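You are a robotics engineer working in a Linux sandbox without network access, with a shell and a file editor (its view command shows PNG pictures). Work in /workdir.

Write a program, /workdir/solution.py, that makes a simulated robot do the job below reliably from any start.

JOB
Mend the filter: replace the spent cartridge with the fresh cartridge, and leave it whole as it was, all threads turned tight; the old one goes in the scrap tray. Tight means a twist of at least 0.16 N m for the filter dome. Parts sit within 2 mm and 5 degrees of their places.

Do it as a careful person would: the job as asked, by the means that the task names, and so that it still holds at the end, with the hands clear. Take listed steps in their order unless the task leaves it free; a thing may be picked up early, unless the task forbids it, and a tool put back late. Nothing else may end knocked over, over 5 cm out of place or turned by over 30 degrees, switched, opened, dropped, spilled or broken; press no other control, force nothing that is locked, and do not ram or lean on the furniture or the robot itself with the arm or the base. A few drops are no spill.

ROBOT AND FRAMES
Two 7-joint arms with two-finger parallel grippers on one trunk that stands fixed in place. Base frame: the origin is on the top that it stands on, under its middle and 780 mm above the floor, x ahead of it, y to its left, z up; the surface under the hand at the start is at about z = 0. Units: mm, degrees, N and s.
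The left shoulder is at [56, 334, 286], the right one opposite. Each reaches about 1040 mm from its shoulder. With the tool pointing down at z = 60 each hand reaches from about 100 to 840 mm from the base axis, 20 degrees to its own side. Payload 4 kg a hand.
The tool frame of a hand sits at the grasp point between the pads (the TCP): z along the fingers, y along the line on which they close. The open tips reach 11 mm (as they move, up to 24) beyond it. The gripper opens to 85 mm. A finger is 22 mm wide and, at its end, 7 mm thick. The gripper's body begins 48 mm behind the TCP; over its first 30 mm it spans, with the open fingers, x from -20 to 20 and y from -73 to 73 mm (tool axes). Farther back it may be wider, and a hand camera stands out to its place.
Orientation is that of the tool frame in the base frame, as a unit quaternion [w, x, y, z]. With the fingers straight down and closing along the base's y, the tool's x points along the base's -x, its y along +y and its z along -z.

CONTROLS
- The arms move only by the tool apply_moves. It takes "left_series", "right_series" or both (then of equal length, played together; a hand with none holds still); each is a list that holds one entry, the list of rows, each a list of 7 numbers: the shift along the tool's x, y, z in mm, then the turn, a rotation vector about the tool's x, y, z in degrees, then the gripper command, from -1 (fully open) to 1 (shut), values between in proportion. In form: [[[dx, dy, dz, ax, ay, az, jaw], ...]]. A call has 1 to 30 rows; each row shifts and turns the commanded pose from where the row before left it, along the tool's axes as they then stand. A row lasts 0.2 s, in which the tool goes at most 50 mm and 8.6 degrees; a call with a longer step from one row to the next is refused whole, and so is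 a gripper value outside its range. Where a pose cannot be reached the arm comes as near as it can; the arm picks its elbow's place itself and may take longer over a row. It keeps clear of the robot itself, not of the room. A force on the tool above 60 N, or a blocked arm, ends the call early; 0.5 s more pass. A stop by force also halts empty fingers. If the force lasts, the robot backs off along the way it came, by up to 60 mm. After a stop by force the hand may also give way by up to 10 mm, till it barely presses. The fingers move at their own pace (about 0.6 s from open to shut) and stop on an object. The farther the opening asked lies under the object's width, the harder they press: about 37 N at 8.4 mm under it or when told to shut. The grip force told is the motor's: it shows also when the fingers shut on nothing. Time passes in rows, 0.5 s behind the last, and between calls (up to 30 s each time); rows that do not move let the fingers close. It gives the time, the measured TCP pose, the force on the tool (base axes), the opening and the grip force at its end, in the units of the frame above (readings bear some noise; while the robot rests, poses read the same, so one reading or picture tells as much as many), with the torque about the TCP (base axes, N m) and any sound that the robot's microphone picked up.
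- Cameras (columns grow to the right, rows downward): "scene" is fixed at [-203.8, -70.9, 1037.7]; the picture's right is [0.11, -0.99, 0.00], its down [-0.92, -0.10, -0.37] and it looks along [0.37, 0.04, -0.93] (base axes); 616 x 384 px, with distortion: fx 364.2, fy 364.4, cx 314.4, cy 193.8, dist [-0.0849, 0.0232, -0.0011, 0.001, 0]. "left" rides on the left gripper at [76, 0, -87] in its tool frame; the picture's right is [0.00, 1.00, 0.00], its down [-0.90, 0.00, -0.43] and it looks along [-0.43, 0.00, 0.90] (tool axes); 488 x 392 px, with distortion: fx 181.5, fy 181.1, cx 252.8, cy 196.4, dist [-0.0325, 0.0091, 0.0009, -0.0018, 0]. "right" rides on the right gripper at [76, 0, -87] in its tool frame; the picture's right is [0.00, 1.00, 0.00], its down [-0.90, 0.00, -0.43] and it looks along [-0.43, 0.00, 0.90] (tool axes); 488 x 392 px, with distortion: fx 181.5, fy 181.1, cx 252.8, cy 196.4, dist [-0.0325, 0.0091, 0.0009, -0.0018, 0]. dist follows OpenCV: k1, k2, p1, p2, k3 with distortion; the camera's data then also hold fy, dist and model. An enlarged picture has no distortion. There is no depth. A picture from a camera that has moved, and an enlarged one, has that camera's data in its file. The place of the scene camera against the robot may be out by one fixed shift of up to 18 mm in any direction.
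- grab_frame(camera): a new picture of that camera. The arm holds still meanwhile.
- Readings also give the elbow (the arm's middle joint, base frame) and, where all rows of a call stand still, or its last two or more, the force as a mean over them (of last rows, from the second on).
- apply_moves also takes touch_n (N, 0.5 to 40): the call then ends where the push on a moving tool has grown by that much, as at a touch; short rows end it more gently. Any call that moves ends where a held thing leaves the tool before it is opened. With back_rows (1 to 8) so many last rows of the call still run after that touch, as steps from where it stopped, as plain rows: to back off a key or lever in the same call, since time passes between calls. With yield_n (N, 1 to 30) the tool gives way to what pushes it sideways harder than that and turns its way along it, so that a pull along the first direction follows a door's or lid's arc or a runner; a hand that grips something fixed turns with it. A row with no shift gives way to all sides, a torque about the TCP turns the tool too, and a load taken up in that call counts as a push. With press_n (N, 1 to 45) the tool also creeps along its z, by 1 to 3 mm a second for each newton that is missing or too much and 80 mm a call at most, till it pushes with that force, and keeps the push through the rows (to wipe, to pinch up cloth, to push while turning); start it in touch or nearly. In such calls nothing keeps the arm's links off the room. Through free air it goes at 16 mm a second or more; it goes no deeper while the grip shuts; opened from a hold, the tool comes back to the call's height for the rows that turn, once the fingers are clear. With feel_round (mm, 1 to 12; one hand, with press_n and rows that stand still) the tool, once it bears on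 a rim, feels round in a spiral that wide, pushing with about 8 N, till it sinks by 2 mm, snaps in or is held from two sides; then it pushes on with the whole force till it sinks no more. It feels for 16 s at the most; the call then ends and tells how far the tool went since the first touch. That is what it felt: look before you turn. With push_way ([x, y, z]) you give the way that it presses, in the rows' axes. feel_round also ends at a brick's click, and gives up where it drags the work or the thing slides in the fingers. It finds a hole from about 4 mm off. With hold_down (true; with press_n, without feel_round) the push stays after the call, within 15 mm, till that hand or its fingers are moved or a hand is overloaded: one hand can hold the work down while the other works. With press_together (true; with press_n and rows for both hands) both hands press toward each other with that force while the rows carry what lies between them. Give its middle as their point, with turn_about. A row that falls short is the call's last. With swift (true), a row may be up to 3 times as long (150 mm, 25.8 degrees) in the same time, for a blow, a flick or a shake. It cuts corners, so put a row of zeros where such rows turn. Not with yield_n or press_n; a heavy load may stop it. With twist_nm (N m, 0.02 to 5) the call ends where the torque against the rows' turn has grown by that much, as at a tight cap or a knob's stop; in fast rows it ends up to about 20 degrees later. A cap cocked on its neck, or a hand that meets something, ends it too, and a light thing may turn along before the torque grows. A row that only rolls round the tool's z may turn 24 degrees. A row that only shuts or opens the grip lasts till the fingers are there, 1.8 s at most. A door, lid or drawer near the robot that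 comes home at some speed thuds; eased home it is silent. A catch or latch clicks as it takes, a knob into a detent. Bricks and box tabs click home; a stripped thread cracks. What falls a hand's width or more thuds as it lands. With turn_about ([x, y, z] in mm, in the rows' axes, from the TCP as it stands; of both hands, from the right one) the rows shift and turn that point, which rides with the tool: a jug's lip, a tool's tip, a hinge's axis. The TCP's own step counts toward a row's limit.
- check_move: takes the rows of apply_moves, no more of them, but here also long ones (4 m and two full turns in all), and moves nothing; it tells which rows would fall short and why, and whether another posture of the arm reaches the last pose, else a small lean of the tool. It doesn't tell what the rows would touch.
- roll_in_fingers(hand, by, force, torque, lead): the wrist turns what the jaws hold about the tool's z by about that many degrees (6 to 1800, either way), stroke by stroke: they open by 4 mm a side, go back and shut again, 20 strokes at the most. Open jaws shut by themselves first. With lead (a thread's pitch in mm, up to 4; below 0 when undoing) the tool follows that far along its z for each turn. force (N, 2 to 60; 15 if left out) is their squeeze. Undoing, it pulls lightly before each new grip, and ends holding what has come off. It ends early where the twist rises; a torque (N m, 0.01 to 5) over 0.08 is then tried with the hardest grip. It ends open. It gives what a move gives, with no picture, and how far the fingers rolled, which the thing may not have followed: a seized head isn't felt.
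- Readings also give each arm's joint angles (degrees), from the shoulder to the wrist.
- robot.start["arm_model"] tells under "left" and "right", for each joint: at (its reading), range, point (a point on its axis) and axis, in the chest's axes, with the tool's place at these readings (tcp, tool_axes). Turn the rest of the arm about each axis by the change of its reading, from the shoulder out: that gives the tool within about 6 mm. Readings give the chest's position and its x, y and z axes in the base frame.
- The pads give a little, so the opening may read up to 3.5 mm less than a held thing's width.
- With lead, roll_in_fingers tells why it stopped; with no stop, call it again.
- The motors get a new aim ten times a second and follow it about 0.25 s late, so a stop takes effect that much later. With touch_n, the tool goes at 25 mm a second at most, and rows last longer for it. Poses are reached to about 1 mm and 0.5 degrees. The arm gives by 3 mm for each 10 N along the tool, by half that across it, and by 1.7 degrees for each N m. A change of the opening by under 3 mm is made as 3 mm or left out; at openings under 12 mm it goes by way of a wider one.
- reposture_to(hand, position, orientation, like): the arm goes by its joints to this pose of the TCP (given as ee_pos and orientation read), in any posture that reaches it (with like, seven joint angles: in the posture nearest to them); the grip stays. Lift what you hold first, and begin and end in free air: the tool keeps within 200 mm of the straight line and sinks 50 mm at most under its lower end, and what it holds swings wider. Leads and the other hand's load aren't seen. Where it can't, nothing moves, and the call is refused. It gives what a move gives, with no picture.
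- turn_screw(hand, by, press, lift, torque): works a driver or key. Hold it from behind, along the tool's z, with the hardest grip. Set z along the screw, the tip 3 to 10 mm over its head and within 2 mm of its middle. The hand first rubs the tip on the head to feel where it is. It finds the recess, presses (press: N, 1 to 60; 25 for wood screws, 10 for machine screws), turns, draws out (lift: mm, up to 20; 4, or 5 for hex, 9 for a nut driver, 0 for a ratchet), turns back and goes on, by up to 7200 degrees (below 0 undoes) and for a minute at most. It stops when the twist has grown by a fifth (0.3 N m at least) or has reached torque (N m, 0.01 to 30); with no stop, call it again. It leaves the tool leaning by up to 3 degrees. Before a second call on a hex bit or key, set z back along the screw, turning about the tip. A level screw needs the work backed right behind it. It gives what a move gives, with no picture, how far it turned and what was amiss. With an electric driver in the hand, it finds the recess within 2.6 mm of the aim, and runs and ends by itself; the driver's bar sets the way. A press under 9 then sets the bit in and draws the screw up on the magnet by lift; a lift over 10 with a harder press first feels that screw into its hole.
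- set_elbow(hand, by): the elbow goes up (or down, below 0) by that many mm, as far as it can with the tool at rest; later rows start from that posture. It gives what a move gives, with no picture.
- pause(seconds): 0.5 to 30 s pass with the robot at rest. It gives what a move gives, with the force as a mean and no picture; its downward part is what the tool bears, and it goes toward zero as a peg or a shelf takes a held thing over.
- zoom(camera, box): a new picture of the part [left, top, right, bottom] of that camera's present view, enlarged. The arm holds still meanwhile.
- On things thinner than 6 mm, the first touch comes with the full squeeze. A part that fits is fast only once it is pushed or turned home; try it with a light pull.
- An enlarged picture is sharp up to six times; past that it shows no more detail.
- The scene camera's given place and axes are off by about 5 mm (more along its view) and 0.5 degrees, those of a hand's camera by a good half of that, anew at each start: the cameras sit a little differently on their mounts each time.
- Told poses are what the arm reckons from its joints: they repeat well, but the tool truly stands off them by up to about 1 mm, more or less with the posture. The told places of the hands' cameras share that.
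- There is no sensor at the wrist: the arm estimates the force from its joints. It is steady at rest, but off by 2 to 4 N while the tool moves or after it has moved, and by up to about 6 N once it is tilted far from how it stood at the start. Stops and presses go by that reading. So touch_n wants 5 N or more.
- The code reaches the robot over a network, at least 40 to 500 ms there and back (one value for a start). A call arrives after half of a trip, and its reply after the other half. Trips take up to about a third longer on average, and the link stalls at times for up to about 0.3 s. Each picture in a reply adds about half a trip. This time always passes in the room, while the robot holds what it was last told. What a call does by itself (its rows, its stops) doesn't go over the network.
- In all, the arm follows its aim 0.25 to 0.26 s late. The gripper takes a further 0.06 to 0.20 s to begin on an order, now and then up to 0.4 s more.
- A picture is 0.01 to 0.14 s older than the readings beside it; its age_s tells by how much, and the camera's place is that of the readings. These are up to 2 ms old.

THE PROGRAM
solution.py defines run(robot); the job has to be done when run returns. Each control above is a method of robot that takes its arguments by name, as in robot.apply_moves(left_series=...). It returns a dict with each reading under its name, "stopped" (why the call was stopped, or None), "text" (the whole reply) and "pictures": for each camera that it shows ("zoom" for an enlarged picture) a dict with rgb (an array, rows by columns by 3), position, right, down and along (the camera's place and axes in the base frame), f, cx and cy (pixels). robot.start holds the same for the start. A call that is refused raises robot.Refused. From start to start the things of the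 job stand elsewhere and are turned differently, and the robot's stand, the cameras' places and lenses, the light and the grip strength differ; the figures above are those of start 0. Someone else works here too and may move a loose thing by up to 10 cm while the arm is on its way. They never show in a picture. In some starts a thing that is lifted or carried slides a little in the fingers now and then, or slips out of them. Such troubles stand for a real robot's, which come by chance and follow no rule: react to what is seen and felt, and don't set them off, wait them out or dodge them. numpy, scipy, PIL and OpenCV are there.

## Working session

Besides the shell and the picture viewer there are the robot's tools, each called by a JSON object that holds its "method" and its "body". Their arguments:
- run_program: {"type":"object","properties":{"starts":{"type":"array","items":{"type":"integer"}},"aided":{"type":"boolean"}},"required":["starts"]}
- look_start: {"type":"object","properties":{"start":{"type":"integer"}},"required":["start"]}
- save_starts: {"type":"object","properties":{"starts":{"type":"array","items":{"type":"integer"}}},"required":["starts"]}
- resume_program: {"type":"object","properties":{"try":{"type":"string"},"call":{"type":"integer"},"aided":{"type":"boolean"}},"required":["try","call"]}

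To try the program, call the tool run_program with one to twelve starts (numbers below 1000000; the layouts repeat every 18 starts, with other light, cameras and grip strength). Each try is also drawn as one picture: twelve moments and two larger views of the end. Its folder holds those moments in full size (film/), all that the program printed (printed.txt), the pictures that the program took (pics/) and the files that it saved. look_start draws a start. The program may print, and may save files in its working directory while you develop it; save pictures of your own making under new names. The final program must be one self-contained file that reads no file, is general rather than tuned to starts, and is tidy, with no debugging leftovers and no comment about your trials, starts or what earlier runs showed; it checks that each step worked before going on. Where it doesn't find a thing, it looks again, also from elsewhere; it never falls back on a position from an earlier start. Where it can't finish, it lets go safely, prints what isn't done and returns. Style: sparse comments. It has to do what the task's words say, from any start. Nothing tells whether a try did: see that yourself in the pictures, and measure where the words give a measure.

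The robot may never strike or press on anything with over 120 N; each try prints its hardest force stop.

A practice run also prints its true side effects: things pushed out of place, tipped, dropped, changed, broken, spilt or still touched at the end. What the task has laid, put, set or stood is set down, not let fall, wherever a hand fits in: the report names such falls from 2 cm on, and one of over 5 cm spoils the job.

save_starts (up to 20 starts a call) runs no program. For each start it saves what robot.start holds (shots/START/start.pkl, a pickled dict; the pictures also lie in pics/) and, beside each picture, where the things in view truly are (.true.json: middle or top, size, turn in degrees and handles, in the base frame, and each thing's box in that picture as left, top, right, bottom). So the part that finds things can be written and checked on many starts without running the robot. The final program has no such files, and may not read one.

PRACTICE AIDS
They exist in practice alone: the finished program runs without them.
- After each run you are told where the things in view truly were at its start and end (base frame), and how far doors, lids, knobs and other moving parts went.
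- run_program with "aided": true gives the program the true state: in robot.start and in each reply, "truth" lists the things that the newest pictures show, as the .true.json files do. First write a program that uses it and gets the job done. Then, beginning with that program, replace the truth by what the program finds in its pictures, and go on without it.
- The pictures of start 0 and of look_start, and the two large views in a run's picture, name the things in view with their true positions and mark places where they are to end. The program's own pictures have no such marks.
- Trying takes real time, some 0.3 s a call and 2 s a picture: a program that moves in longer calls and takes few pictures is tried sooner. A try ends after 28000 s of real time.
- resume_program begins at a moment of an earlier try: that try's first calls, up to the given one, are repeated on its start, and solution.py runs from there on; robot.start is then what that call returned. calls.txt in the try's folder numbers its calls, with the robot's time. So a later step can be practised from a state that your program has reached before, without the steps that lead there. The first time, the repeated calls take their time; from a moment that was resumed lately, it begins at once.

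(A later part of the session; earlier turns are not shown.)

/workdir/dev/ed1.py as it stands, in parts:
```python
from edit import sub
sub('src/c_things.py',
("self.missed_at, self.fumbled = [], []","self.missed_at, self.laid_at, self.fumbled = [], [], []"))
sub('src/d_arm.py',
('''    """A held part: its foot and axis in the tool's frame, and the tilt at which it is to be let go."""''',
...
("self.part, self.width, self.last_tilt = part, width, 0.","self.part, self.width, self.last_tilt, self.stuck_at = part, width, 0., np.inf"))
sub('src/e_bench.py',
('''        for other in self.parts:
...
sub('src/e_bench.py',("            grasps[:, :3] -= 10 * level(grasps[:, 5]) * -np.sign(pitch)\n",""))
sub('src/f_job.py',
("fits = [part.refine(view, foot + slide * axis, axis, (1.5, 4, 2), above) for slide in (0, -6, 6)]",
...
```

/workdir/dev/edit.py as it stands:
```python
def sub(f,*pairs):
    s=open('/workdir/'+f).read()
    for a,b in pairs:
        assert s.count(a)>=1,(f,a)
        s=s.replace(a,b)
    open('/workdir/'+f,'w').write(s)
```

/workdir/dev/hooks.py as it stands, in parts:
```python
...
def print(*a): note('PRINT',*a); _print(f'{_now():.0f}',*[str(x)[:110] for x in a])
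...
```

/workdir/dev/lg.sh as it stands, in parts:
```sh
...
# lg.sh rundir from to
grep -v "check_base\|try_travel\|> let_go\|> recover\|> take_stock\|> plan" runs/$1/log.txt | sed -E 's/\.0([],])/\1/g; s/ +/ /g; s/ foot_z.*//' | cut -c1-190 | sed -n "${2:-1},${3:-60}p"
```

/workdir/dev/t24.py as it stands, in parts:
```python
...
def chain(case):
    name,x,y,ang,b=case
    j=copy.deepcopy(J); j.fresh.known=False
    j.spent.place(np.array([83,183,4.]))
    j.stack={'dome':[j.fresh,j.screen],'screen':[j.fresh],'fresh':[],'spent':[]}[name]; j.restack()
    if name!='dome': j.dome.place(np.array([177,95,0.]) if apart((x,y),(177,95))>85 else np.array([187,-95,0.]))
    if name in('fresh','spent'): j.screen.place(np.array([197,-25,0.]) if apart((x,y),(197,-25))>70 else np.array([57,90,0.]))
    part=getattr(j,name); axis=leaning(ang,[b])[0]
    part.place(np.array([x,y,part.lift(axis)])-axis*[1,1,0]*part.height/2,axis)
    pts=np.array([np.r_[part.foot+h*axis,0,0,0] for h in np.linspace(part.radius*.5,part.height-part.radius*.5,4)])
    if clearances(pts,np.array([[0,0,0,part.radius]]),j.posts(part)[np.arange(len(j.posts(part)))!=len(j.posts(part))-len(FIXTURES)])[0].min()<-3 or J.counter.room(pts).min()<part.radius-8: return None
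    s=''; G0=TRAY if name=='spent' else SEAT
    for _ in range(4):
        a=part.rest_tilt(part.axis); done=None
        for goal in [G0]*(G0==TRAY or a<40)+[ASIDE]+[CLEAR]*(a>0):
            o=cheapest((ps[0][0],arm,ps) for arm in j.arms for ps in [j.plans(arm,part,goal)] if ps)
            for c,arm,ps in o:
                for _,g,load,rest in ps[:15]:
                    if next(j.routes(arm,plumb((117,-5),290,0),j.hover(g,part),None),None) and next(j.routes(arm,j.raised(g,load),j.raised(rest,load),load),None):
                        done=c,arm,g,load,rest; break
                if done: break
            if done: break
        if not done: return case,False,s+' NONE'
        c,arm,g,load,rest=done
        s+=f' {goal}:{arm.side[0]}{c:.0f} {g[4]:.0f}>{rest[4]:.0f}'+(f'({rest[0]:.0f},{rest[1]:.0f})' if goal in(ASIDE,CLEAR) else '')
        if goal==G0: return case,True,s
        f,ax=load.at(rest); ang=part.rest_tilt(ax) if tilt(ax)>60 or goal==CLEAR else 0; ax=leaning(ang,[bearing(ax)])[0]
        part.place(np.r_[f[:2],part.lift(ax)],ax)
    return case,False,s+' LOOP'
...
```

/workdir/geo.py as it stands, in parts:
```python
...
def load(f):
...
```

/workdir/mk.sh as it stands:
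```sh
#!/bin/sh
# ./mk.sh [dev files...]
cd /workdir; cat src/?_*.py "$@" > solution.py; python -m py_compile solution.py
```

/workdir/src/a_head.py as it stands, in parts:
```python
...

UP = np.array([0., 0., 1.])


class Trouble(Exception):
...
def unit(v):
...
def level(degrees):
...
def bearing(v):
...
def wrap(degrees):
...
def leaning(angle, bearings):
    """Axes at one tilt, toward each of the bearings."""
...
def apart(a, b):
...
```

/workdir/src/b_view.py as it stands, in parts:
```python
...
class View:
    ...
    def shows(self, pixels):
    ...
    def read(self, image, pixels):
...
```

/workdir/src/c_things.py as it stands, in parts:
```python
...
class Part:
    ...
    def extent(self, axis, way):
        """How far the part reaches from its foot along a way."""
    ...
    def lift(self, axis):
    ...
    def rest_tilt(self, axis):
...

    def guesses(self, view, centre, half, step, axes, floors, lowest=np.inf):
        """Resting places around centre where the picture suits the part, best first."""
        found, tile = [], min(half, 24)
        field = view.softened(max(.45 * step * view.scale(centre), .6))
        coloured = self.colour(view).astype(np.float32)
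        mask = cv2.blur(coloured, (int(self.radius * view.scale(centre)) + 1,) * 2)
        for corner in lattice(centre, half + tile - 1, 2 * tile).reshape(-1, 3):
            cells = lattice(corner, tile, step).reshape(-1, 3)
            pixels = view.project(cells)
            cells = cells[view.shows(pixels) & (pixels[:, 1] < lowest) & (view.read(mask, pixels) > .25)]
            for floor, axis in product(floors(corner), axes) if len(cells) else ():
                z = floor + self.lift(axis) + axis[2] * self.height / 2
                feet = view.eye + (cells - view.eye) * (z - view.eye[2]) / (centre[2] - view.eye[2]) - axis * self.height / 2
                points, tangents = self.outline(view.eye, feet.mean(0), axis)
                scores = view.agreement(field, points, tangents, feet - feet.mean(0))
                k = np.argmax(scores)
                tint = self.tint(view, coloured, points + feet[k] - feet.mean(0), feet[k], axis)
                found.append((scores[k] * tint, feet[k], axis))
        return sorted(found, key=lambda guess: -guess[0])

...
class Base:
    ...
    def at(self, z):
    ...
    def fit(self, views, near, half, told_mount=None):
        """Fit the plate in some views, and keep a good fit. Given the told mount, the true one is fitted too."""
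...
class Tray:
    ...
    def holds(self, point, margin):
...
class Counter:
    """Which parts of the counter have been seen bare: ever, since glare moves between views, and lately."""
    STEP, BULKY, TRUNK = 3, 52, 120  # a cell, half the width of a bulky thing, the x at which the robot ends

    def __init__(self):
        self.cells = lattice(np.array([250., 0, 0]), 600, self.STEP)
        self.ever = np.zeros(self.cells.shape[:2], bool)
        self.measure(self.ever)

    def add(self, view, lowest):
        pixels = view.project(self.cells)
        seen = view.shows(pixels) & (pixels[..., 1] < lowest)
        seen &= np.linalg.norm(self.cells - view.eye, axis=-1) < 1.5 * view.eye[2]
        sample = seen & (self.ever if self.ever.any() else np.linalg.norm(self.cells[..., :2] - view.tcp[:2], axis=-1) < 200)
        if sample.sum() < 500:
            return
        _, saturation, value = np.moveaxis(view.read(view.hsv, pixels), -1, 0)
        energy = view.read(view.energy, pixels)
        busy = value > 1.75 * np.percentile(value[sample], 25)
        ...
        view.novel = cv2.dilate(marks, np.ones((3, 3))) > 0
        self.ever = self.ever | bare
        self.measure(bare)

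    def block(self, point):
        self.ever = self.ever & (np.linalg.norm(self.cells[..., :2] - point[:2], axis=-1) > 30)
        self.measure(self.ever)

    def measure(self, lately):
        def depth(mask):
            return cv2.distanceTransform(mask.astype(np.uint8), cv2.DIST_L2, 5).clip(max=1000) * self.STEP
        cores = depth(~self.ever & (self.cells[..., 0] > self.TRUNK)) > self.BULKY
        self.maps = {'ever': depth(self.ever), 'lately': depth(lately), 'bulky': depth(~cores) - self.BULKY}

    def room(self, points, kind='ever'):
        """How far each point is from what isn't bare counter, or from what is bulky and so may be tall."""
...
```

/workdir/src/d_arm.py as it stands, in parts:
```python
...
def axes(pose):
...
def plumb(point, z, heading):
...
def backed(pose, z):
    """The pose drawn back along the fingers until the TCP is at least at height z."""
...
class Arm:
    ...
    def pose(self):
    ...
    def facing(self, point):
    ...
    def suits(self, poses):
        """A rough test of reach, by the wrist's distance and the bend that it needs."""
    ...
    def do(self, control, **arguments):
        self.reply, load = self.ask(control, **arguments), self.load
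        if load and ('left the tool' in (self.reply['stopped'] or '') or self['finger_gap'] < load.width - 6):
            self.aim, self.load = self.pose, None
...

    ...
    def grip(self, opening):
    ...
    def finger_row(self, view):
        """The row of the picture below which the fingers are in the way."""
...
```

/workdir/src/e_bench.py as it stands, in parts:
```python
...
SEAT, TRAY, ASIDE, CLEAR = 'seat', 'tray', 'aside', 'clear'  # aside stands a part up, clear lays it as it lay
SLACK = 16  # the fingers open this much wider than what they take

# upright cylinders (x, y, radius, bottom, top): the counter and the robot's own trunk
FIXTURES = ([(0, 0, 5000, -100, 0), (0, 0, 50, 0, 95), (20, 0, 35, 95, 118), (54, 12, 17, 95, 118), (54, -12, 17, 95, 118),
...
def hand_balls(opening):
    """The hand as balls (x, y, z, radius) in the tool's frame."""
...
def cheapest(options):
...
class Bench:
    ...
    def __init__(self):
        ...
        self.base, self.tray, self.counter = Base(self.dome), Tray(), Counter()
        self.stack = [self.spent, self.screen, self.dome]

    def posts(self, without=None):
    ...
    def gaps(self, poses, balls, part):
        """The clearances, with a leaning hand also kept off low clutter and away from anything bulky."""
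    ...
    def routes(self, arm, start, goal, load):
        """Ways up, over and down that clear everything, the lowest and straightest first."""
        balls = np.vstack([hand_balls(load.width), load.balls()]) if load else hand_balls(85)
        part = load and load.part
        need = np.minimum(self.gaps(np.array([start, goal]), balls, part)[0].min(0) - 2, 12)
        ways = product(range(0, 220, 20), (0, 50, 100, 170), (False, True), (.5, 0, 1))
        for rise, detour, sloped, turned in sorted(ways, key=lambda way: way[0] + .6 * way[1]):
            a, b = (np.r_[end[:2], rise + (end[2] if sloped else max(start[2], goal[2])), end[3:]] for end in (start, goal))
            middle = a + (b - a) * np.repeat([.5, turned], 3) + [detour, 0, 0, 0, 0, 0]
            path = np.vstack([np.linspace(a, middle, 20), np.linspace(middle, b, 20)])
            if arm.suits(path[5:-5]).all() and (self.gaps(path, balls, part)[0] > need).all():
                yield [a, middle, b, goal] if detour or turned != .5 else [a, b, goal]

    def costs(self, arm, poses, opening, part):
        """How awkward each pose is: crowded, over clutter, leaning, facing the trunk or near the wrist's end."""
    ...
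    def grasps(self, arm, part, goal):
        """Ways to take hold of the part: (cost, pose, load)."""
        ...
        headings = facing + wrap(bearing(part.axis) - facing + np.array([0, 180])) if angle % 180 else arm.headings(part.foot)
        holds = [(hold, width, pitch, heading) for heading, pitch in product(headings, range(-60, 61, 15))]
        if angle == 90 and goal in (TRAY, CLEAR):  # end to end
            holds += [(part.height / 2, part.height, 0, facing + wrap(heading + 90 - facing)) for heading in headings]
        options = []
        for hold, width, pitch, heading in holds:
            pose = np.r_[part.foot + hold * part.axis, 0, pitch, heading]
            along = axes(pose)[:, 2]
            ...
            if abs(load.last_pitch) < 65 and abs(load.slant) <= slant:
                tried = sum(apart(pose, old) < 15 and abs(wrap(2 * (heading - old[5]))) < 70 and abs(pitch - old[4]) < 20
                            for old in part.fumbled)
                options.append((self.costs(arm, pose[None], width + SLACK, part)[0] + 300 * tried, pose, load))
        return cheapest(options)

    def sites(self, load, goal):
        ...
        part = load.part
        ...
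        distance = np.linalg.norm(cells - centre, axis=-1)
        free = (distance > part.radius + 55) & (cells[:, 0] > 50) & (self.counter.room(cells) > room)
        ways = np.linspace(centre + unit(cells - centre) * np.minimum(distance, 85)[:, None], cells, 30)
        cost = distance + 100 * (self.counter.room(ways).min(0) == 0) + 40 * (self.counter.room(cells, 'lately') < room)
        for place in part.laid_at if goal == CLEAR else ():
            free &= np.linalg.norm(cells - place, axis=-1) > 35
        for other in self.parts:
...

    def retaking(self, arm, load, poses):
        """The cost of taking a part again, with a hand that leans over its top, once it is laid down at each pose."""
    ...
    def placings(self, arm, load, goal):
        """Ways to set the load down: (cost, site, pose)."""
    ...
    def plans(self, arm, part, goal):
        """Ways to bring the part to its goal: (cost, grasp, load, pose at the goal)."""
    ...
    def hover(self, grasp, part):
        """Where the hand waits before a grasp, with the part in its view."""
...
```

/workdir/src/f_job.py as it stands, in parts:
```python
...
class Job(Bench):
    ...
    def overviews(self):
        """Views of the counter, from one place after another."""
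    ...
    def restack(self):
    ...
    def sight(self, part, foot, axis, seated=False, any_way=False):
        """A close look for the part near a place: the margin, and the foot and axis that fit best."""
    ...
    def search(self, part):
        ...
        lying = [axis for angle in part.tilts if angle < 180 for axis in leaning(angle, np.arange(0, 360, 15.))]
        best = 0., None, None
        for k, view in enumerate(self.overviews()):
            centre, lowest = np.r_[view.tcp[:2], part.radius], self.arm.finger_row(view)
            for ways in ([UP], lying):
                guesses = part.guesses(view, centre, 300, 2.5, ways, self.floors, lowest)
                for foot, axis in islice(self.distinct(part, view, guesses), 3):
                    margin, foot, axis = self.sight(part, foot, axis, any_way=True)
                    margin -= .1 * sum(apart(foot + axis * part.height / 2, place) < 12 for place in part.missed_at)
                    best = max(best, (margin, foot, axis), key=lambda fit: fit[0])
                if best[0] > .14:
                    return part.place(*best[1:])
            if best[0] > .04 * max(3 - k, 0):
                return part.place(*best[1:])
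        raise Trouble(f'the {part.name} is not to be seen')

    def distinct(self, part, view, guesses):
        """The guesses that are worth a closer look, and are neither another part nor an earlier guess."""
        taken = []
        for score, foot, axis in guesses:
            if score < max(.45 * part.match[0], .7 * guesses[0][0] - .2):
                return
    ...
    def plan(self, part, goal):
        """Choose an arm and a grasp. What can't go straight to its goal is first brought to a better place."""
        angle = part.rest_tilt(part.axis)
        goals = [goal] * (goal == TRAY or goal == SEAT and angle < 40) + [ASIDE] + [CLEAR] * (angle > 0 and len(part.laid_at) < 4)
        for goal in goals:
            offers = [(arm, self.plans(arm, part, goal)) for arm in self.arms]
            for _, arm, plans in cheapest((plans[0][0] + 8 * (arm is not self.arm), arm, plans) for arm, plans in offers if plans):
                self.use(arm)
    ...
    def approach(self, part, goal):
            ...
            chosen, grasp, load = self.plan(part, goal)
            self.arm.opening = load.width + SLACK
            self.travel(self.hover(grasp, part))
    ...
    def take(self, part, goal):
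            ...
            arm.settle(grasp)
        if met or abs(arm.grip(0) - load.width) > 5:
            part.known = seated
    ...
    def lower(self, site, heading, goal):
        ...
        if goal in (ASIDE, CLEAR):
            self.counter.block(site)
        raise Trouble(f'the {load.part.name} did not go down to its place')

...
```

View /workdir/m1.png

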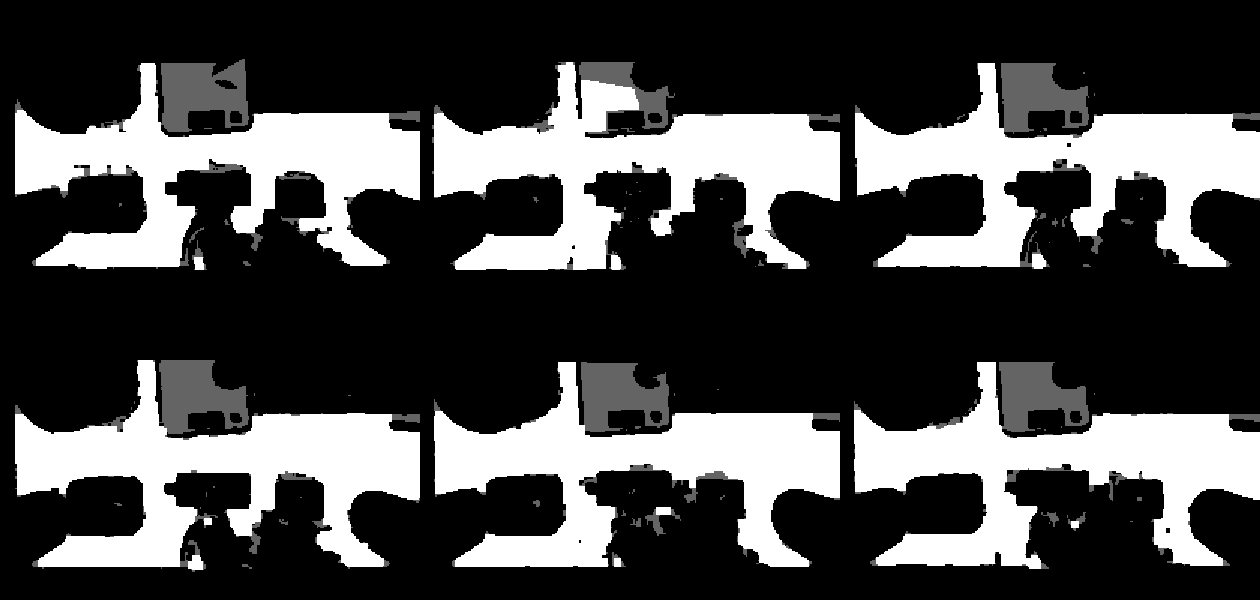

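```bash
cd /workdir/dev; cp -r ../src ../src_v2; cat > ed2.py <<'E'
from edit import sub
sub('src/c_things.py',
("def guesses(self, view, centre, half, step, axes, floors, lowest=np.inf):","def guesses(self, view, centre, half, step, axes, floors):"),
("cells = cells[view.shows(pixels) & (pixels[:, 1] < lowest) & (view.read(mask, pixels) > .25)]",
 "cells = cells[view.shows(pixels) & (cells[:, 0] > TRUNK[0]) & (view.read(mask, pixels) > .25)]"),
('''    """Which parts of the counter have been seen bare: ever, since glare moves between views, and lately."""
    STEP, BULKY, TRUNK = 3, 52, 120  # a cell, half the width of a bulky thing, the x at which the robot ends
''','''    """What has been seen bare: lately, and ever, since glare moves between views.

    Ground is the part of it that joins the robot's foot, which a flat dark thing's top does not.
    """
    STEP, BULKY = 3, 52  # a cell, and half the width of a bulky thing
'''),
('''        self.ever = np.zeros(self.cells.shape[:2], bool)
        self.measure(self.ever)
''','''        self.ever = self.ground = np.zeros(self.cells.shape[:2], bool)
        self.near = self.cells[..., 0] < TRUNK[1]
        self.measure(self.ever)
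'''),
('''        self.ever = self.ever | bare
        self.measure(bare)

    def block(self, point):
        self.ever = self.ever & (np.linalg.norm(self.cells[..., :2] - point[:2], axis=-1) > 30)
        self.measure(self.ever)
''','''        labels = cv2.connectedComponents(cv2.erode(bare.astype(np.uint8), np.ones((7, 7))), connectivity=4)[1]
        joined = np.isin(labels, labels[self.near]) & (labels > 0)
        self.ground = self.ground | (cv2.dilate(joined.astype(np.uint8), np.ones((7, 7))) > 0)
        self.ever = self.ever | bare
        self.measure(bare)
'''),
('''        cores = depth(~self.ever & (self.cells[..., 0] > self.TRUNK)) > self.BULKY
        self.maps = {'ever': depth(self.ever), 'lately': depth(lately), 'bulky': depth(~cores) - self.BULKY}
''','''        cores = depth(~self.ever & ~self.near) > self.BULKY
        self.maps = dict(ever=depth(self.ever), ground=depth(self.ground), lately=depth(lately), bulky=depth(~cores) - self.BULKY)
'''))
sub('src/a_head.py',("UP = np.array([0., 0., 1.])\n","UP = np.array([0., 0., 1.])\nTRUNK = -70, 120  # the robot's own body stands between these x\n"))
sub('src/d_arm.py',("self['finger_gap'] < load.width - 6","self['finger_gap'] < load.part.width - 6"))
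sub('src/e_bench.py',
("        self.stack = [self.spent, self.screen, self.dome]\n","        self.stack, self.blocked = [self.spent, self.screen, self.dome], []\n"),
('''        """Ways up, over and down that clear everything, the lowest and straightest first."""
        balls = np.vstack([hand_balls(load.width), load.balls()]) if load else hand_balls(85)
        part = load and load.part
        need = np.minimum(self.gaps(np.array([start, goal]), balls, part)[0].min(0) - 2, 12)
        ways = product(range(0, 220, 20), (0, 50, 100, 170), (False, True), (.5, 0, 1))
        for rise, detour, sloped, turned in sorted(ways, key=lambda way: way[0] + .6 * way[1]):
            a, b = (np.r_[end[:2], rise + (end[2] if sloped else max(start[2], goal[2])), end[3:]] for end in (start, goal))
            middle = a + (b - a) * np.repeat([.5, turned], 3) + [detour, 0, 0, 0, 0, 0]
            path = np.vstack([np.linspace(a, middle, 20), np.linspace(middle, b, 20)])
            if arm.suits(path[5:-5]).all() and (self.gaps(path, balls, part)[0] > need).all():
                yield [a, middle, b, goal] if detour or turned != .5 else [a, b, goal]
''','''        """Ways up, over and down that clear everything, the lowest first, and last one that turns high over the filter."""
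        balls = np.vstack([hand_balls(load.width), load.balls()]) if load else hand_balls(85)
        part = load and load.part
        at_ends = self.gaps(np.array([start, goal]), balls, part)[0].min(0) - 2

        def clear(poses, margin=12):
            path = np.vstack([np.linspace(a, b, 20) for a, b in zip(poses, poses[1:])])
            return arm.suits(path[5:-5]).all() and (self.gaps(path, balls, part)[0] > np.minimum(at_ends, margin)).all()

        def way_out(end):
            top = plumb(self.base.centre + [30, 0, 0], 260, end[5])
            for margin, rise, ahead, inward, lean in product((12, 5), (0, 40, 80), (0, 40, 80, -20), (.3, .5), (1, 0)):
                middle = (end + [ahead, (top[1] - end[1]) * inward, rise, 0, 0, 0]) * [1, 1, 1, lean, lean, 1]
                if clear([end, middle, top], margin):
                    return [middle, top]
            return None

        ways = product(range(0, 220, 20), (0, 50, 100, 170), (False, True), (.5, 0, 1))
        for rise, detour, sloped, turned in sorted(ways, key=lambda way: way[0] + .6 * way[1]):
            a, b = (np.r_[end[:2], rise + (end[2] if sloped else max(start[2], goal[2])), end[3:]] for end in (start, goal))
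            middle = a + (b - a) * np.repeat([.5, turned], 3) + [detour, 0, 0, 0, 0, 0]
            if clear([a, middle, b]):
                yield [a, middle, b, goal] if detour or turned != .5 else [a, b, goal]
        if self.base.known and (out := way_out(start)) and (back := way_out(goal)) and clear([out[1], back[1]]):
            yield out + back[::-1] + [goal]
'''),
('''        holds = [(hold, width, pitch, heading) for heading, pitch in product(headings, range(-60, 61, 15))]
        if angle == 90 and goal in (TRAY, CLEAR):  # end to end
            holds += [(part.height / 2, part.height, 0, facing + wrap(heading + 90 - facing)) for heading in headings]
        options = []
        for hold, width, pitch, heading in holds:
''','''        holds = [(0, hold, width, pitch, heading) for heading, pitch in product(headings, range(-60, 61, 15))]
        for askew in range(30, 360, 30) if angle % 180 and goal in (TRAY, CLEAR) else ():  # it may shift in these grips
            across = level(bearing(part.axis) + askew + 90)
            width = 2 * max(part.extent(part.axis, way) - part.height / 2 * part.axis @ way for way in (across, -across))
            if askew != 180 and width + SLACK < 87:
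                holds.append((150 * (askew % 90 > 0), part.height / 2, width, 0, facing + wrap(bearing(part.axis) + askew - facing)))
        options = []
        for cost, hold, width, pitch, heading in holds:
'''),
('''                tried = sum(apart(pose, old) < 15 and abs(wrap(2 * (heading - old[5]))) < 70 and abs(pitch - old[4]) < 20
                            for old in part.fumbled)
                options.append((self.costs(arm, pose[None], width + SLACK, part)[0] + 300 * tried, pose, load))
        return cheapest(options)
''','''                cost += self.costs(arm, pose[None], width + SLACK, part)[0] + self.doubt(part, pose, width + SLACK)
                options.append((cost, pose, load))
        return cheapest(options)

    def doubt(self, part, grasp, opening):
        """The cost of a grasp that is like one that failed, or has a fingertip low over something else."""
        cost = DOUBT * sum(1 + (abs(grasp[4] - old[4]) < 20) for old in part.fumbled
                           if apart(grasp, old) < 15 and abs(wrap(2 * (grasp[5] - old[5]))) < 50)
        tips = grasp[:3] + np.array([[0, side * (opening / 2 + 2), 14] for side in (-1, 1)]) @ axes(grasp).T
        if tips[0, 2] < 28 and part.floor < 2 and part.tumbled:
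            cost += DOUBT * np.sum((1 - self.counter.room(tips, 'ground') / 10).clip(0) ** 2)
        return cost
'''),
("SLACK = 16  # the fingers open this much wider than what they take\n","SLACK = 16  # the fingers open this much wider than what they take\nDOUBT = 1000  # a plan of this cost is a last resort\n"),
('''        free = (distance > part.radius + 55) & (cells[:, 0] > 50) & (self.counter.room(cells) > room)
        ways = np.linspace(centre + unit(cells - centre) * np.minimum(distance, 85)[:, None], cells, 30)
        cost = distance + 100 * (self.counter.room(ways).min(0) == 0) + 40 * (self.counter.room(cells, 'lately') < room)
        for place in part.laid_at if goal == CLEAR else ():
''','''        free = (distance > part.radius + 55) & (cells[:, 0] > 50) & (self.counter.room(cells, 'ground') > room)
        cost = distance + 40 * (self.counter.room(cells, 'lately') < room)
        for place in self.blocked + part.laid_at * (goal == CLEAR):
'''))
sub('src/f_job.py',
('''        best = 0., None, None
        for k, view in enumerate(self.overviews()):
            centre, lowest = np.r_[view.tcp[:2], part.radius], self.arm.finger_row(view)
            for ways in ([UP], lying):
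                guesses = part.guesses(view, centre, 300, 2.5, ways, self.floors, lowest)
                for foot, axis in islice(self.distinct(part, view, guesses), 3):
                    margin, foot, axis = self.sight(part, foot, axis, any_way=True)
                    margin -= .1 * sum(apart(foot + axis * part.height / 2, place) < 12 for place in part.missed_at)
                    best = max(best, (margin, foot, axis), key=lambda fit: fit[0])
                if best[0] > .14:
                    return part.place(*best[1:])
            if best[0] > .04 * max(3 - k, 0):
                return part.place(*best[1:])
''','''        best = -np.inf, None, None
        for k, view in enumerate(self.overviews()):
            for ways in ([UP], lying):
                guesses = part.guesses(view, np.r_[view.tcp[:2], part.radius], 320, 2.5, ways, self.floors)
                for foot, axis in islice(self.distinct(part, view, guesses), 3):
                    margin, foot, axis = self.sight(part, foot, axis, any_way=True)
                    middle = foot + axis * part.height / 2
                    margin -= .1 * sum(apart(middle, place) < 12 for place in part.missed_at)
                    if margin > 0:  # a part that has moved is likelier where the counter was bare before
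                        margin -= .1 * (part.foot is not None and self.counter.room(middle) == 0)
                        best = max(best, (margin, foot, axis), key=lambda fit: fit[0])
                if best[0] > .14:
                    return part.place(*best[1:])
            if best[0] > .12 - .03 * k:
                return part.place(*best[1:])
'''),
('''        """The guesses that are worth a closer look, and are neither another part nor an earlier guess."""
        taken = []
        for score, foot, axis in guesses:
''','''        """The guesses that are worth a closer look, and are not a bulky thing, another part or an earlier guess."""
        taken = []
        guesses = [guess for guess in guesses if self.counter.room(guess[1], 'bulky') > -10 or self.tray.holds(guess[1], 0)]
        for score, foot, axis in guesses:
'''),
('''        for goal in goals:
            offers = [(arm, self.plans(arm, part, goal)) for arm in self.arms]
''','''        for doubtful, goal in product((False, True), goals):
            offers = [(arm, [plan for plan in self.plans(arm, part, goal) if (plan[0] > DOUBT) == doubtful]) for arm in self.arms]
'''),
("self.arm.opening = load.width + SLACK","self.arm.opening = min(load.width + SLACK, 85)"),
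("if met or abs(arm.grip(0) - load.width) > 5:","if met or not part.width - 5 < arm.grip(0) < load.width + 5:"),
("            self.counter.block(site)\n","            self.blocked.append(site)\n"))
E
python ed2.py; cd ..; ./mk.sh; cd dev; python t14.py; grep -n "tumbled" ../src/?_*.py
```

```text
0 (44, -76) do[187 -95] br[187  35] | [('l', 75), ('r', 96)] 0/-72>0/0 z110d [290, 290, 117] 5.2s
1 (192, -173) do[177  95] br[197 -35] | [('l', 35), ('r', 49)] 0/-55>0/0 z110 [290, 290, 117] 5.3s
2 (0, -254) do[187 -95] br[187  35] | [('l', 90), ('r', 119)] 15/-225>15/30 z110d [290, 290, 290, 117] 5.2s
3 (30, -85) do[187 -95] br[187  35] | [('l', 61), ('r', 84)] 0/-84>0/0 z110d [290, 290, 117] 4.8s
4 (167, -206) do[177  95] br[197 -35] | [('l', 39), ('r', 51)] 0/-28>0/0 z110 [290, 290, 117] 4.5s
5 (176, -174) do[177  95] br[197 -35] | [('l', 40), ('r', 50)] 0/-17>0/0 z110 [290, 290, 117] 4.8s
6 (181, 148) do[187 -95] br[187  35] | [('r', 30), ('l', 56)] 0/-15>0/9 z110 [290, 290, 117] 5.2s
7 (168, -108) do[177  95] br[197 -15] | [('r', 30), ('l', 38)] 0/-36>0/9 z110 [290, 290, 117] 5.1s
8 (120, -260) do[187 -95] br[187  35] | [('l', 64), ('r', 87)] 15/36>15/30 z110 [290, 290, 117] 5.2s
9 (28, -241) do[187 -95] br[187  35] | [('l', 91), ('r', 120)] 15/-243>15/30 z110d [290, 290, 117] 5.2s
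10 (5, -205) do[187 -95] br[187  35] | [('l', 83), ('r', 112)] 15/-175>15/30 z110d [290, 290, 290, 117] 5.4s
11 (23, -240) do[187 -95] br[187  35] | [('l', 88), ('r', 120)] 15/-233>15/30 z110d [290, 290, 117] 5.3s
12 (177, -117) do[177  95] br[197 -15] | [('r', 27), ('l', 34)] 0/-19>0/9 z110 [290, 290, 117] 5.4s
13 (172, -173) do[177  95] br[197 -35] | [('l', 41), ('r', 49)] 0/-7>0/0 z110 [290, 290, 117] 5.4s
14 (197, -129) do[177  95] br[197 -15] | [('r', 25), ('l', 32)] 0/-65>0/9 z110 [290, 290, 117] 5.4s
15 (-4, -247) do[187 -95] br[187  35] | [('l', 85), ('r', 118)] 15/-196>15/30 z110d [290, 290, 290, 117] 5.2s
16 (167, -115) do[177  95] br[197 -15] | [('r', 30), ('l', 37)] 0/-27>0/9 z110 [290, 290, 117] 5.6s
17 (187, -33) do[177  95] br[57 85] | [('r', 37), ('l', 44)] 0/-4>0/9 z110 [290, 290, 117] 5.9s
../src/c_things.py:37:        self.foot, self.axis, self.known, self.tumbled = None, UP, False, False
../src/c_things.py:50:        self.tumbled |= tilt(axis) > 45
../src/e_bench.py:154:        if tips[0, 2] < 28 and part.floor < 2 and part.tumbled:
../src/f_job.py:126:        if part.bore and not seated and (part.tumbled or tilt(axis) > 45):
```

```bash
cd /workdir/dev; python - <<'E'
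from edit import sub
sub('src/e_bench.py',("if tips[0, 2] < 28 and part.floor < 2 and part.tumbled:","if tips[0, 2] < 28 and part.floor < 2 and part.rest_tilt(part.axis):"))
s=open('t24.py').read()
s=s.replace("for goal in [G0]*(G0==TRAY or a<40)+[ASIDE]+[CLEAR]*(a>0):","for dbt,goal in product((False,True),[G0]*(G0==TRAY or a<40)+[ASIDE]+[CLEAR]*(a>0)):").replace("for ps in [j.plans(arm,part,goal)] if ps","for ps in [[p for p in j.plans(arm,part,goal) if (p[0]>DOUBT)==dbt]] if ps").replace("for _ in range(4):","for _ in range(5):").replace("        part.place(np.r_[f[:2],part.lift(ax)],ax)","        part.place(np.r_[f[:2],part.lift(ax)],ax); part.laid_at+=[part.middle*[1,1,0]]*(goal==CLEAR)")
open('t24.py','w').write(s)
E
cd ..; ./mk.sh; cd dev; for a in "screen 127" "fresh 90"; do N=120 timeout 280 python t24.py $a; done
```

```text
fresh 90 40 of 40
```

```bash
cd /workdir/dev; time N=60 ALL=1 timeout 570 python t24.py screen 127
```

```text
screen 127 25 of 25
(159, -153, 127, 14)  clear:l522 -15>-15(192,-71) aside:l787 30>-47(198,-66) seat:l192 0>0
(4, 102, 127, 328)  clear:r573 0>0(187,-105) clear:l499 15>15(227,-115) aside:l592 -45>32(195,-66) seat:l192 0>0
(233, 103, 127, 0)  clear:l745 0>0(177,95) aside:l875 30>-47(163,86) seat:r189 0>0
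(214, -264, 127, 262)  clear:l563 0>0(156,-112) aside:l707 -45>32(195,-66) seat:l192 0>0
(74, -81, 127, 10)  clear:l889 0>0(167,-115) aside:l743 30>-47(198,-66) seat:l192 0>0
(153, -99, 127, 358)  clear:l605 0>0(177,-95) aside:l644 -45>32(195,-66) seat:l192 0>0
(172, -97, 127, 48)  aside:l813 30>-47(198,-66) seat:l192 0>0
(180, -33, 127, 111)  clear:r718 0>0(187,-95) clear:r491 15>15(157,-115) clear:l506 15>15(217,-115) aside:l594 -45>32(195,-66) seat:l192 0>0
(148, -121, 127, 140)  clear:l595 0>0(177,-95) aside:l644 -45>32(195,-66) seat:l192 0>0
(21, 111, 127, 283)  clear:r630 0>0(187,-98) clear:r491 15>15(157,-115) clear:l506 15>15(217,-115) aside:l594 -45>32(195,-66) seat:l192 0>0
(145, -139, 127, 241)  clear:l514 -15>-15(192,-71) aside:l787 30>-47(198,-66) seat:l192 0>0
(233, -225, 127, 262)  clear:l579 0>0(177,-95) aside:l644 -45>32(195,-66) seat:l192 0>0
(215, 181, 127, 344)  clear:r709 0>0(187,-98) clear:r491 15>15(157,-115) clear:l506 15>15(217,-115) aside:l594 -45>32(195,-66) seat:l192 0>0
(205, -54, 127, 83)  clear:r578 0>0(187,-95) clear:r491 15>15(157,-115) clear:l506 15>15(217,-115) aside:l594 -45>32(195,-66) seat:l192 0>0
(200, 154, 127, 95)  clear:r517 -15>-15(171,97) aside:r548 -45>32(189,92) seat:l191 0>0
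(189, -39, 127, 334)  clear:r526 -15>-15(187,-105) clear:l499 15>15(227,-115) aside:l592 -45>32(195,-66) seat:l192 0>0
(16, 115, 127, 24)  clear:r480 -15>-15(187,-105) clear:l499 15>15(227,-115) aside:l592 -45>32(195,-66) seat:l192 0>0
(202, -16, 127, 103)  clear:r578 0>0(187,-95) clear:r491 15>15(157,-115) clear:l506 15>15(217,-115) aside:l594 -45>32(195,-66) seat:l192 0>0
(103, 104, 127, 225)  clear:r657 0>0(177,95) aside:r548 -45>32(189,92) seat:l191 0>0
(239, -106, 127, 198)  aside:l935 -45>32(195,-66) seat:l192 0>0
(148, 118, 127, 52)  clear:r581 0>0(197,135) aside:r677 30>-47(191,81) seat:l192 0>0
(205, -84, 127, 298)  clear:r573 0>0(187,-105) clear:l499 15>15(227,-115) aside:l592 -45>32(195,-66) seat:l192 0>0
(163, -151, 127, 252)  clear:l583 0>0(177,-95) aside:l644 -45>32(195,-66) seat:l192 0>0
(235, -220, 127, 311)  clear:l581 0>0(177,-95) aside:l644 -45>32(195,-66) seat:l192 0>0
(248, -131, 127, 65)  clear:r737 0>0(187,-105) clear:l499 15>15(227,-115) aside:l592 -45>32(195,-66) seat:l192 0>0
real	3m11.440s
user	6m1.109s
sys	0m0.350s
```

```bash
cd /workdir/dev; sed -i 's/^DOUBT = 1000/DOUBT = 3000/' ../src/e_bench.py; cat > t34.py <<'E'
import sys; sys.argv=['x','screen','127']
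from t24 import *
j=copy.deepcopy(J); j.fresh.known=False; j.spent.place(np.array([83,183,4.])); j.stack=[j.fresh]; j.restack(); j.dome.place(np.array([177,95,0.]))
part=j.screen; axis=leaning(127,[103])[0]; part.place(np.array([202,-16,part.lift(axis)])-axis*[1,1,0]*12,axis)
c,g,load,rest=j.plans(j.arms[0],part,CLEAR)[0]; print(c,g.round(),rest.round(),j.retaking(j.arms[0],load,rest[None]))
part.place(*load.at(rest)); print(part.middle.round(),bearing(part.axis))
for arm in j.arms:
    for pitch,back in ((30,0),(-45,180)):
        f=arm.facing(rest[:3]); gr=np.r_[rest[:4],pitch,f+wrap(bearing(part.axis)+back-f)]; print(arm.side,gr.round(),j.costs(arm,gr[None],52,part),arm.suits(backed(gr,gr[2]+60)[None]))
    for c,g,load in j.grasps(arm,part,ASIDE):
        p=j.placings(arm,load,ASIDE); print('  ',round(c),g.round(),round(load.last_pitch),len(p),p and p[0][2].round(),arm.suits(j.hover(g,part)[None]))
E
python t34.py
```

```text
578.3113411312921 [202. -16.  26.   0.   0.  13.] [187. -95.  26.   0.   0.   1.] [179.80627079]
[187. -95.  12.] 91.27209673377696
right [187. -95.  26.   0.  30.  91.] [180.02187867] [ True]
right [187. -95.  26.   0. -45. -89.] [282.1778784] [ True]
   125 [187. -90.  28.   0. -30. -89.] 47 0 [] [ True]
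   125 [187. -95.  28.   0.  15.  91.] -62 0 [] [ True]
   126 [187. -95.  28.   0. -15. -89.] 62 0 [] [ True]
   145 [187. -90.  28.   0.  30.  91.] -47 0 [] [ True]
left [187. -95.  26.   0.  30.  91.] [inf] [False]
left [187. -95.  26.   0. -45. -89.] [inf] [False]
```

```bash
cd /workdir; sed -i 's/len(part.laid_at) < 4/len(part.laid_at) < 6/' src/f_job.py; ./mk.sh dev/hooks.py; cat > dev/sum.sh <<'E'
#!/bin/sh
for r in /workdir/runs/$1_*; do echo "$(basename $r): $(grep PRINT $r/log.txt | sed -E 's/ +PRINT (Setback: )?/ /; s/^ +//' | cut -c1-70 | tr '\n' ';')"; done
E
chmod +x dev/sum.sh
```

```text
(no output)
```

{"method": "run_program", "body": {"starts": [45,51], "aided": true}}

```text
start 45: the program ran to its end; ended at 933 s after 676 calls; force stops 0; side effects: none; picture: runs/030_start45/film.png
truly, at the start (base frame, mm): fresh cartridge middle [28.0, -241.0, 31.0], turned -103.0 degrees; filter dome middle [117.0, -5.0, 79.0], turned -90.0 degrees; filter scrap top [87.0, 200.0, 4.0], turned -90.0 degrees; cleaner plug middle [648.0, -350.0, 150.0], turned -90.0 degrees; filter leaflet middle [357.0, -245.0, 115.0], turned -90.0 degrees; measuring jug middle [560.0, 220.0, 73.0], turned 78.0 degrees; cleaner lid middle [498.0, -500.0, 124.0], turned to -0.0 degrees (shut 0.0, open 95.0); funnel middle [555.0, 10.0, 63.0], turned -65.0 degrees; rinsing bowl middle [320.0, 220.0, 40.0], turned -90.0 degrees; kitchen scale middle [335.0, 15.0, 9.0], turned -86.0 degrees; cleaner cord middle [616.0, -377.0, 36.0]; ultrasonic cleaner middle [490.0, -500.0, 61.0], turned -90.0 degrees; cleaner power button middle [402.0, -525.0, 59.0], slid to -0.0 (shut 0.0, open 2.0); wide tarry glass bowl middle [300.0, -490.0, 27.0], turned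 -90.0 degrees; kitchen scale tare button middle [253.0, -46.0, 19.0], slid to -0.0 (shut 0.0, open 2.0); tarry glass downstem middle [238.0, -404.0, 8.0], turned -97.0 degrees
truly, at the end (base frame, mm): filter dome middle [118.0, -4.0, 79.0], turned 42.0 degrees; spent cartridge middle [78.0, 183.0, 35.0], turned -21.0 degrees; filter scrap top [87.0, 200.0, 4.0], turned -90.0 degrees; cleaner lid middle [498.0, -500.0, 124.0], turned to -0.0 degrees (shut 0.0, open 95.0); filter base middle [119.0, 7.0, 19.0], turned -91.0 degrees; kitchen scale tare button middle [253.0, -46.0, 19.0], slid to -0.0 (shut 0.0, open 2.0); cleaner plug middle [648.0, -350.0, 150.0], turned -90.0 degrees; bottle cap middle [470.0, -700.0, 143.0], turned -90.0 degrees; cartridge stand middle [97.0, -175.0, 9.0], turned -90.0 degrees; ultrasonic cleaner middle [490.0, -500.0, 61.0], turned -90.0 degrees; kitchen scale middle [335.0, 15.0, 9.0], turned -86.0 degrees; scrap tray middle [87.0, 200.0, 14.0], turned -90.0 degrees; wide tarry glass bowl middle [300.0, -490.0, 27.0], turned -90.0 degrees; monitor plug middle [648.0, -720.0, 150.0], turned -90.0 degrees; bottle of cleaning alcohol middle [470.0, -700.0, 74.0], turned -90.0 degrees; cleaner cord middle [616.0, -377.0, 36.0]
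truly, parts that move: cleaner lid turns from 0 (shut) to 95 (open) degrees: -0 at the start, -0 to -0 on the way, -0 at the end; cleaner power button slides from 0 (shut) to 2 (open) mm: -0 at the start, -0 to -0 on the way, -0 at the end; kitchen scale tare button slides from 0 (shut) to 2 (open) mm: -0 at the start, -0 to -0 on the way, -0 at the end; top desk drawer unit drawer slides from 0 (shut) to 405 (open) mm: 0 at the start, 0 to 0 on the way, 0 at the end; glass cleaner bottle trigger turns from 0 (shut) to 20 (open) degrees: -0 at the start, -0 to -0 on the way, -0 at the end
541 Setback: the fingers missed the brass screen
933 Done: the fresh cartridge is in, the dome is tight, and the spent cartridge is in the tray.

start 51: the program ran to its end; ended at 935 s after 750 calls; force stops 0; side effects: filter base was pushed out of place; picture: runs/030_start51/film.png
truly, at the start (base frame, mm): fresh cartridge middle [-4.0, -247.0, 31.0], turned 170.0 degrees; filter dome middle [117.0, -5.0, 79.0], turned -90.0 degrees; filter scrap top [87.0, 200.0, 4.0], turned -90.0 degrees; cleaner plug middle [648.0, -350.0, 150.0], turned -90.0 degrees; filter leaflet middle [357.0, -245.0, 115.0], turned -90.0 degrees; measuring jug middle [560.0, 220.0, 73.0], turned 78.0 degrees; funnel middle [555.0, 10.0, 63.0], turned -65.0 degrees; cleaner lid middle [498.0, -500.0, 124.0], turned to -0.0 degrees (shut 0.0, open 95.0); kitchen scale middle [335.0, 15.0, 9.0], turned -86.0 degrees; rinsing bowl middle [320.0, 220.0, 40.0], turned -90.0 degrees; cleaner cord middle [616.0, -377.0, 36.0]; ultrasonic cleaner middle [490.0, -500.0, 61.0], turned -90.0 degrees; kitchen scale tare button middle [253.0, -46.0, 19.0], slid to -0.0 (shut 0.0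, open 2.0); wide tarry glass bowl middle [300.0, -490.0, 27.0], turned -90.0 degrees; tarry glass downstem middle [238.0, -404.0, 8.0], turned -97.0 degrees; sooty glass bowl middle [270.0, -550.0, 27.0], turned -90.0 degrees
truly, at the end (base frame, mm): filter dome middle [97.0, 77.0, 79.0], turned 107.0 degrees; spent cartridge middle [75.0, 207.0, 20.0], turned 69.0 degrees; filter scrap top [79.0, 224.0, 4.0], turned -90.0 degrees; cleaner lid middle [498.0, -500.0, 124.0], turned to -0.0 degrees (shut 0.0, open 95.0); filter base middle [97.0, 88.0, 19.0], turned -90.0 degrees; kitchen scale tare button middle [253.0, -46.0, 19.0], slid to -0.0 (shut 0.0, open 2.0); cleaner plug middle [648.0, -350.0, 150.0], turned -90.0 degrees; bottle cap middle [470.0, -700.0, 143.0], turned -90.0 degrees; cartridge stand middle [97.0, -175.0, 9.0], turned -90.0 degrees; ultrasonic cleaner middle [490.0, -500.0, 61.0], turned -90.0 degrees; kitchen scale middle [335.0, 15.0, 9.0], turned -86.0 degrees; scrap tray middle [79.0, 224.0, 14.0], turned -90.0 degrees; wide tarry glass bowl middle [300.0, -490.0, 27.0], turned -90.0 degrees; monitor plug middle [648.0, -720.0, 150.0], turned -90.0 degrees; bottle of cleaning alcohol middle [470.0, -700.0, 74.0], turned -90.0 degrees; cleaner cord middle [616.0, -377.0, 36.0]
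truly, parts that move: cleaner lid turns from 0 (shut) to 95 (open) degrees: -0 at the start, -0 to -0 on the way, -0 at the end; kitchen scale tare button slides from 0 (shut) to 2 (open) mm: -0 at the start, -0 to -0 on the way, -0 at the end; glass cleaner bottle trigger turns from 0 (shut) to 20 (open) degrees: -0 at the start, -0 to -0 on the way, -0 at the end
363 Setback: the spent cartridge slipped out of the fingers
370 Setback: the filter base is not where it was seen
934 Done: the fresh cartridge is in, the dome is tight, and the spent cartridge is in the tray.
```

```bash
cd /workdir; n=$(grep -n "> take spent" runs/030_start51/log.txt | head -1 | cut -d: -f1); sed -n "$n,$((n+45))p" runs/030_start51/log.txt | sed -E 's/\.0([],])/\1/g; s/ +/ /g' | cut -c1-220; grep -n " 3[56][0-9]\.[0-9] s" runs/030_start51/calls.txt | cut -c1-200
```

```text
 337 > take spent tray
 337 > plan spent tray
 337 < plan = (tray, [116.8, -4.9, 78, 0, 0, 19.5], load(slant 0 foot [ 0. 0. 56.])) 
 341 - try_travel [116.8, -4.9, 139, 0, 0, 19.5] = True j [44, 24, -45, 121, 25, 44, -87]
 342 - check_base = (0.12, -0.08) 0.94 [116.9, -5, 0] -90.0 TRUE yaw -90.0
 344 - sight spent [116.8, -4.9, 22] [0, 0, 1] True = (0.30, [116.8, -5, 22], [0, 0, 1]) TRUE mid [117, -5, 53] tilt 0 foot_z 22.0
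 353 - feel [116.8, -5, 78, 0, 0, 19.5] 10 5 = False [116.5, -5.3, 78, 0, 0, 19.8] F [0.7, -0.2, 1.4]
 357 - check_base = (0.09, 0.01) 0.94 [116.9, -5.1, 0] -90.0 TRUE yaw -90.0
 359 < take = tray 
 359 > put tray
 361 stopped: stopped in row 9 (right hand): the held thing left the tool; the commanded pose is now the measured one
 363 PRINT Setback: the spent cartridge slipped out of the fingers
 363 > recover
 363 > let_go
 367 > take_stock
 369 - try_travel [116.9, -5.1, 195, 0, 0, 42.2] = True j [34, 20, -58, 115, 21, 55, -61]
 370 PRINT Setback: the filter base is not where it was seen
 370 > recover
 370 > let_go
 373 > find_base
 377 - try_travel [130, 0, 300, 0, 0, 0] = True j [30, 10, -54, 101, 8, 72, -87]
 384 > take_stock
 388 - try_travel [96.5, 78, 195, 0, 0, 4.4] = True j [51, 28, -48, 101, 24, 60, -104]
 389 - check_base = (0.08, -0.08) 0.97 [96.6, 77.9, 0] -88.7 TRUE yaw -89.0
 392 - sight spent [96.6, 77.9, 22] [0, 0, 1] = (-0.52, [96.6, 77.9, 22], [0, 0, 1]) TRUE mid [18, 121, 16] tilt 91 foot_z -15.0
 392 > search spent
 395 - try_travel [130, 0, 300, 0, 0, 0] = True j [30, 10, -55, 101, 8, 72, -87]
 398 - sight spent [116.6, -145.3, 18] [0, 0, 1] = (-0.25, [79, -146.5, 34], [0.99, 0.15, 0]) TRUE mid [18, 121, 16] tilt 91 foot_z -15.0
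 401 - sight spent [43.9, 142.4, 34] [-0.5, -0.87, 0] = (0.36, [32.8, 148.3, 16], [-0.46, -0.89, 0]) TRUE mid [18, 121, 16] tilt 91 foot_z -15.0
 403 - sight spent [102.6, -189.7, 34] [0, 1, 0] = (-0.40, [121.9, -176, 34], [-0.86, 0.52, 0]) TRUE mid [18, 121, 16] tilt 91 foot_z -15.0
 405 - sight spent [115, -189.7, 34] [0, 1, 0] = (-0.45, [115, -189.7, 34], [0, 1, 0]) TRUE mid [18, 121, 16] tilt 91 foot_z -15.0
 405 > take spent tray
 405 > plan spent tray
 405 < plan = (tray, [12.7, 109.4, 28, 0, 15, 62.6], load(slant -105 foot [45.4 -0. 0.3])) 
 411 - try_travel [19.9, 123.4, 87, 0, 15, 62.6] = True j [61, 56, -54, 86, 35, 70, -58]
 412 - sight spent [32.8, 148.3, 16] [-0.46, -0.89, 0] False = (0.27, [32.5, 148.9, 16], [-0.46, -0.89, 0]) TRUE mid [18, 121, 16] tilt 91 foot_z -15.0
 418 - feel [12.3, 110.1, 28, 0, 15, 62.5] 10 5 = False [11.2, 109.9, 27.7, 0.1, 15.1, 62.7] F [0, 1.6, 3.2]
 428 < take = tray 
 428 > put tray
 432 - try_travel [67.1, 211.6, 72, 0, 15, -22.4] [67.1, 211.6, 32, 0, 15, -22.4] [89.4, 202.4, 122, 0, 15, -22.4] = True j [60, 50, -36, 88, 18, 44, -119]
 435 - look_in_hand = None load(slant -105 foot [45.8 -0. 1.6]) foot [107.3, 195.1, 59] TRUE mid [78, 207, 60] tilt 91 foot_z 29.0
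 435 > lower [78.9, 206.8, 4] -22.43 tray
 443 - feel [67.1, 211.6, 55.4, 0, 15, -22.4] 8 5 = False [66.9, 212, 55, 0.4, 15.2, -22.3] F [1.7, 1.9, 1.6]
 452 - feel [67.1, 211.6, 23.4, 0, 15, -22.4] 6 2.50 = True [66.6, 212.1, 31.9, -0.2, 15.1, -22.5] F [1.6, -0.4, 2.3]
 454 - look_in_hand = None load(slant -105 foot [45.7 -0. 1.4]) foot [107, 195.3, 18.8] TRUE mid [78, 207, 20] tilt 91 foot_z -11.0
 454 > let_go
275:275 353.2 s apply_moves
276:276 354.0 s apply_moves
277:277 355.1 s pause
278:278 356.3 s apply_moves
279:279 357.4 s pause
280:280 357.5 s zoom
281:281 359.2 s apply_moves
282:282 360.6 s apply_moves
283:283 360.9 s check_move
284:284 363.2 s apply_moves
285:285 364.2 s apply_moves
286:286 365.6 s apply_moves
287:287 367.4 s apply_moves
288:288 367.5 s check_move
289:289 369.3 s apply_moves
```

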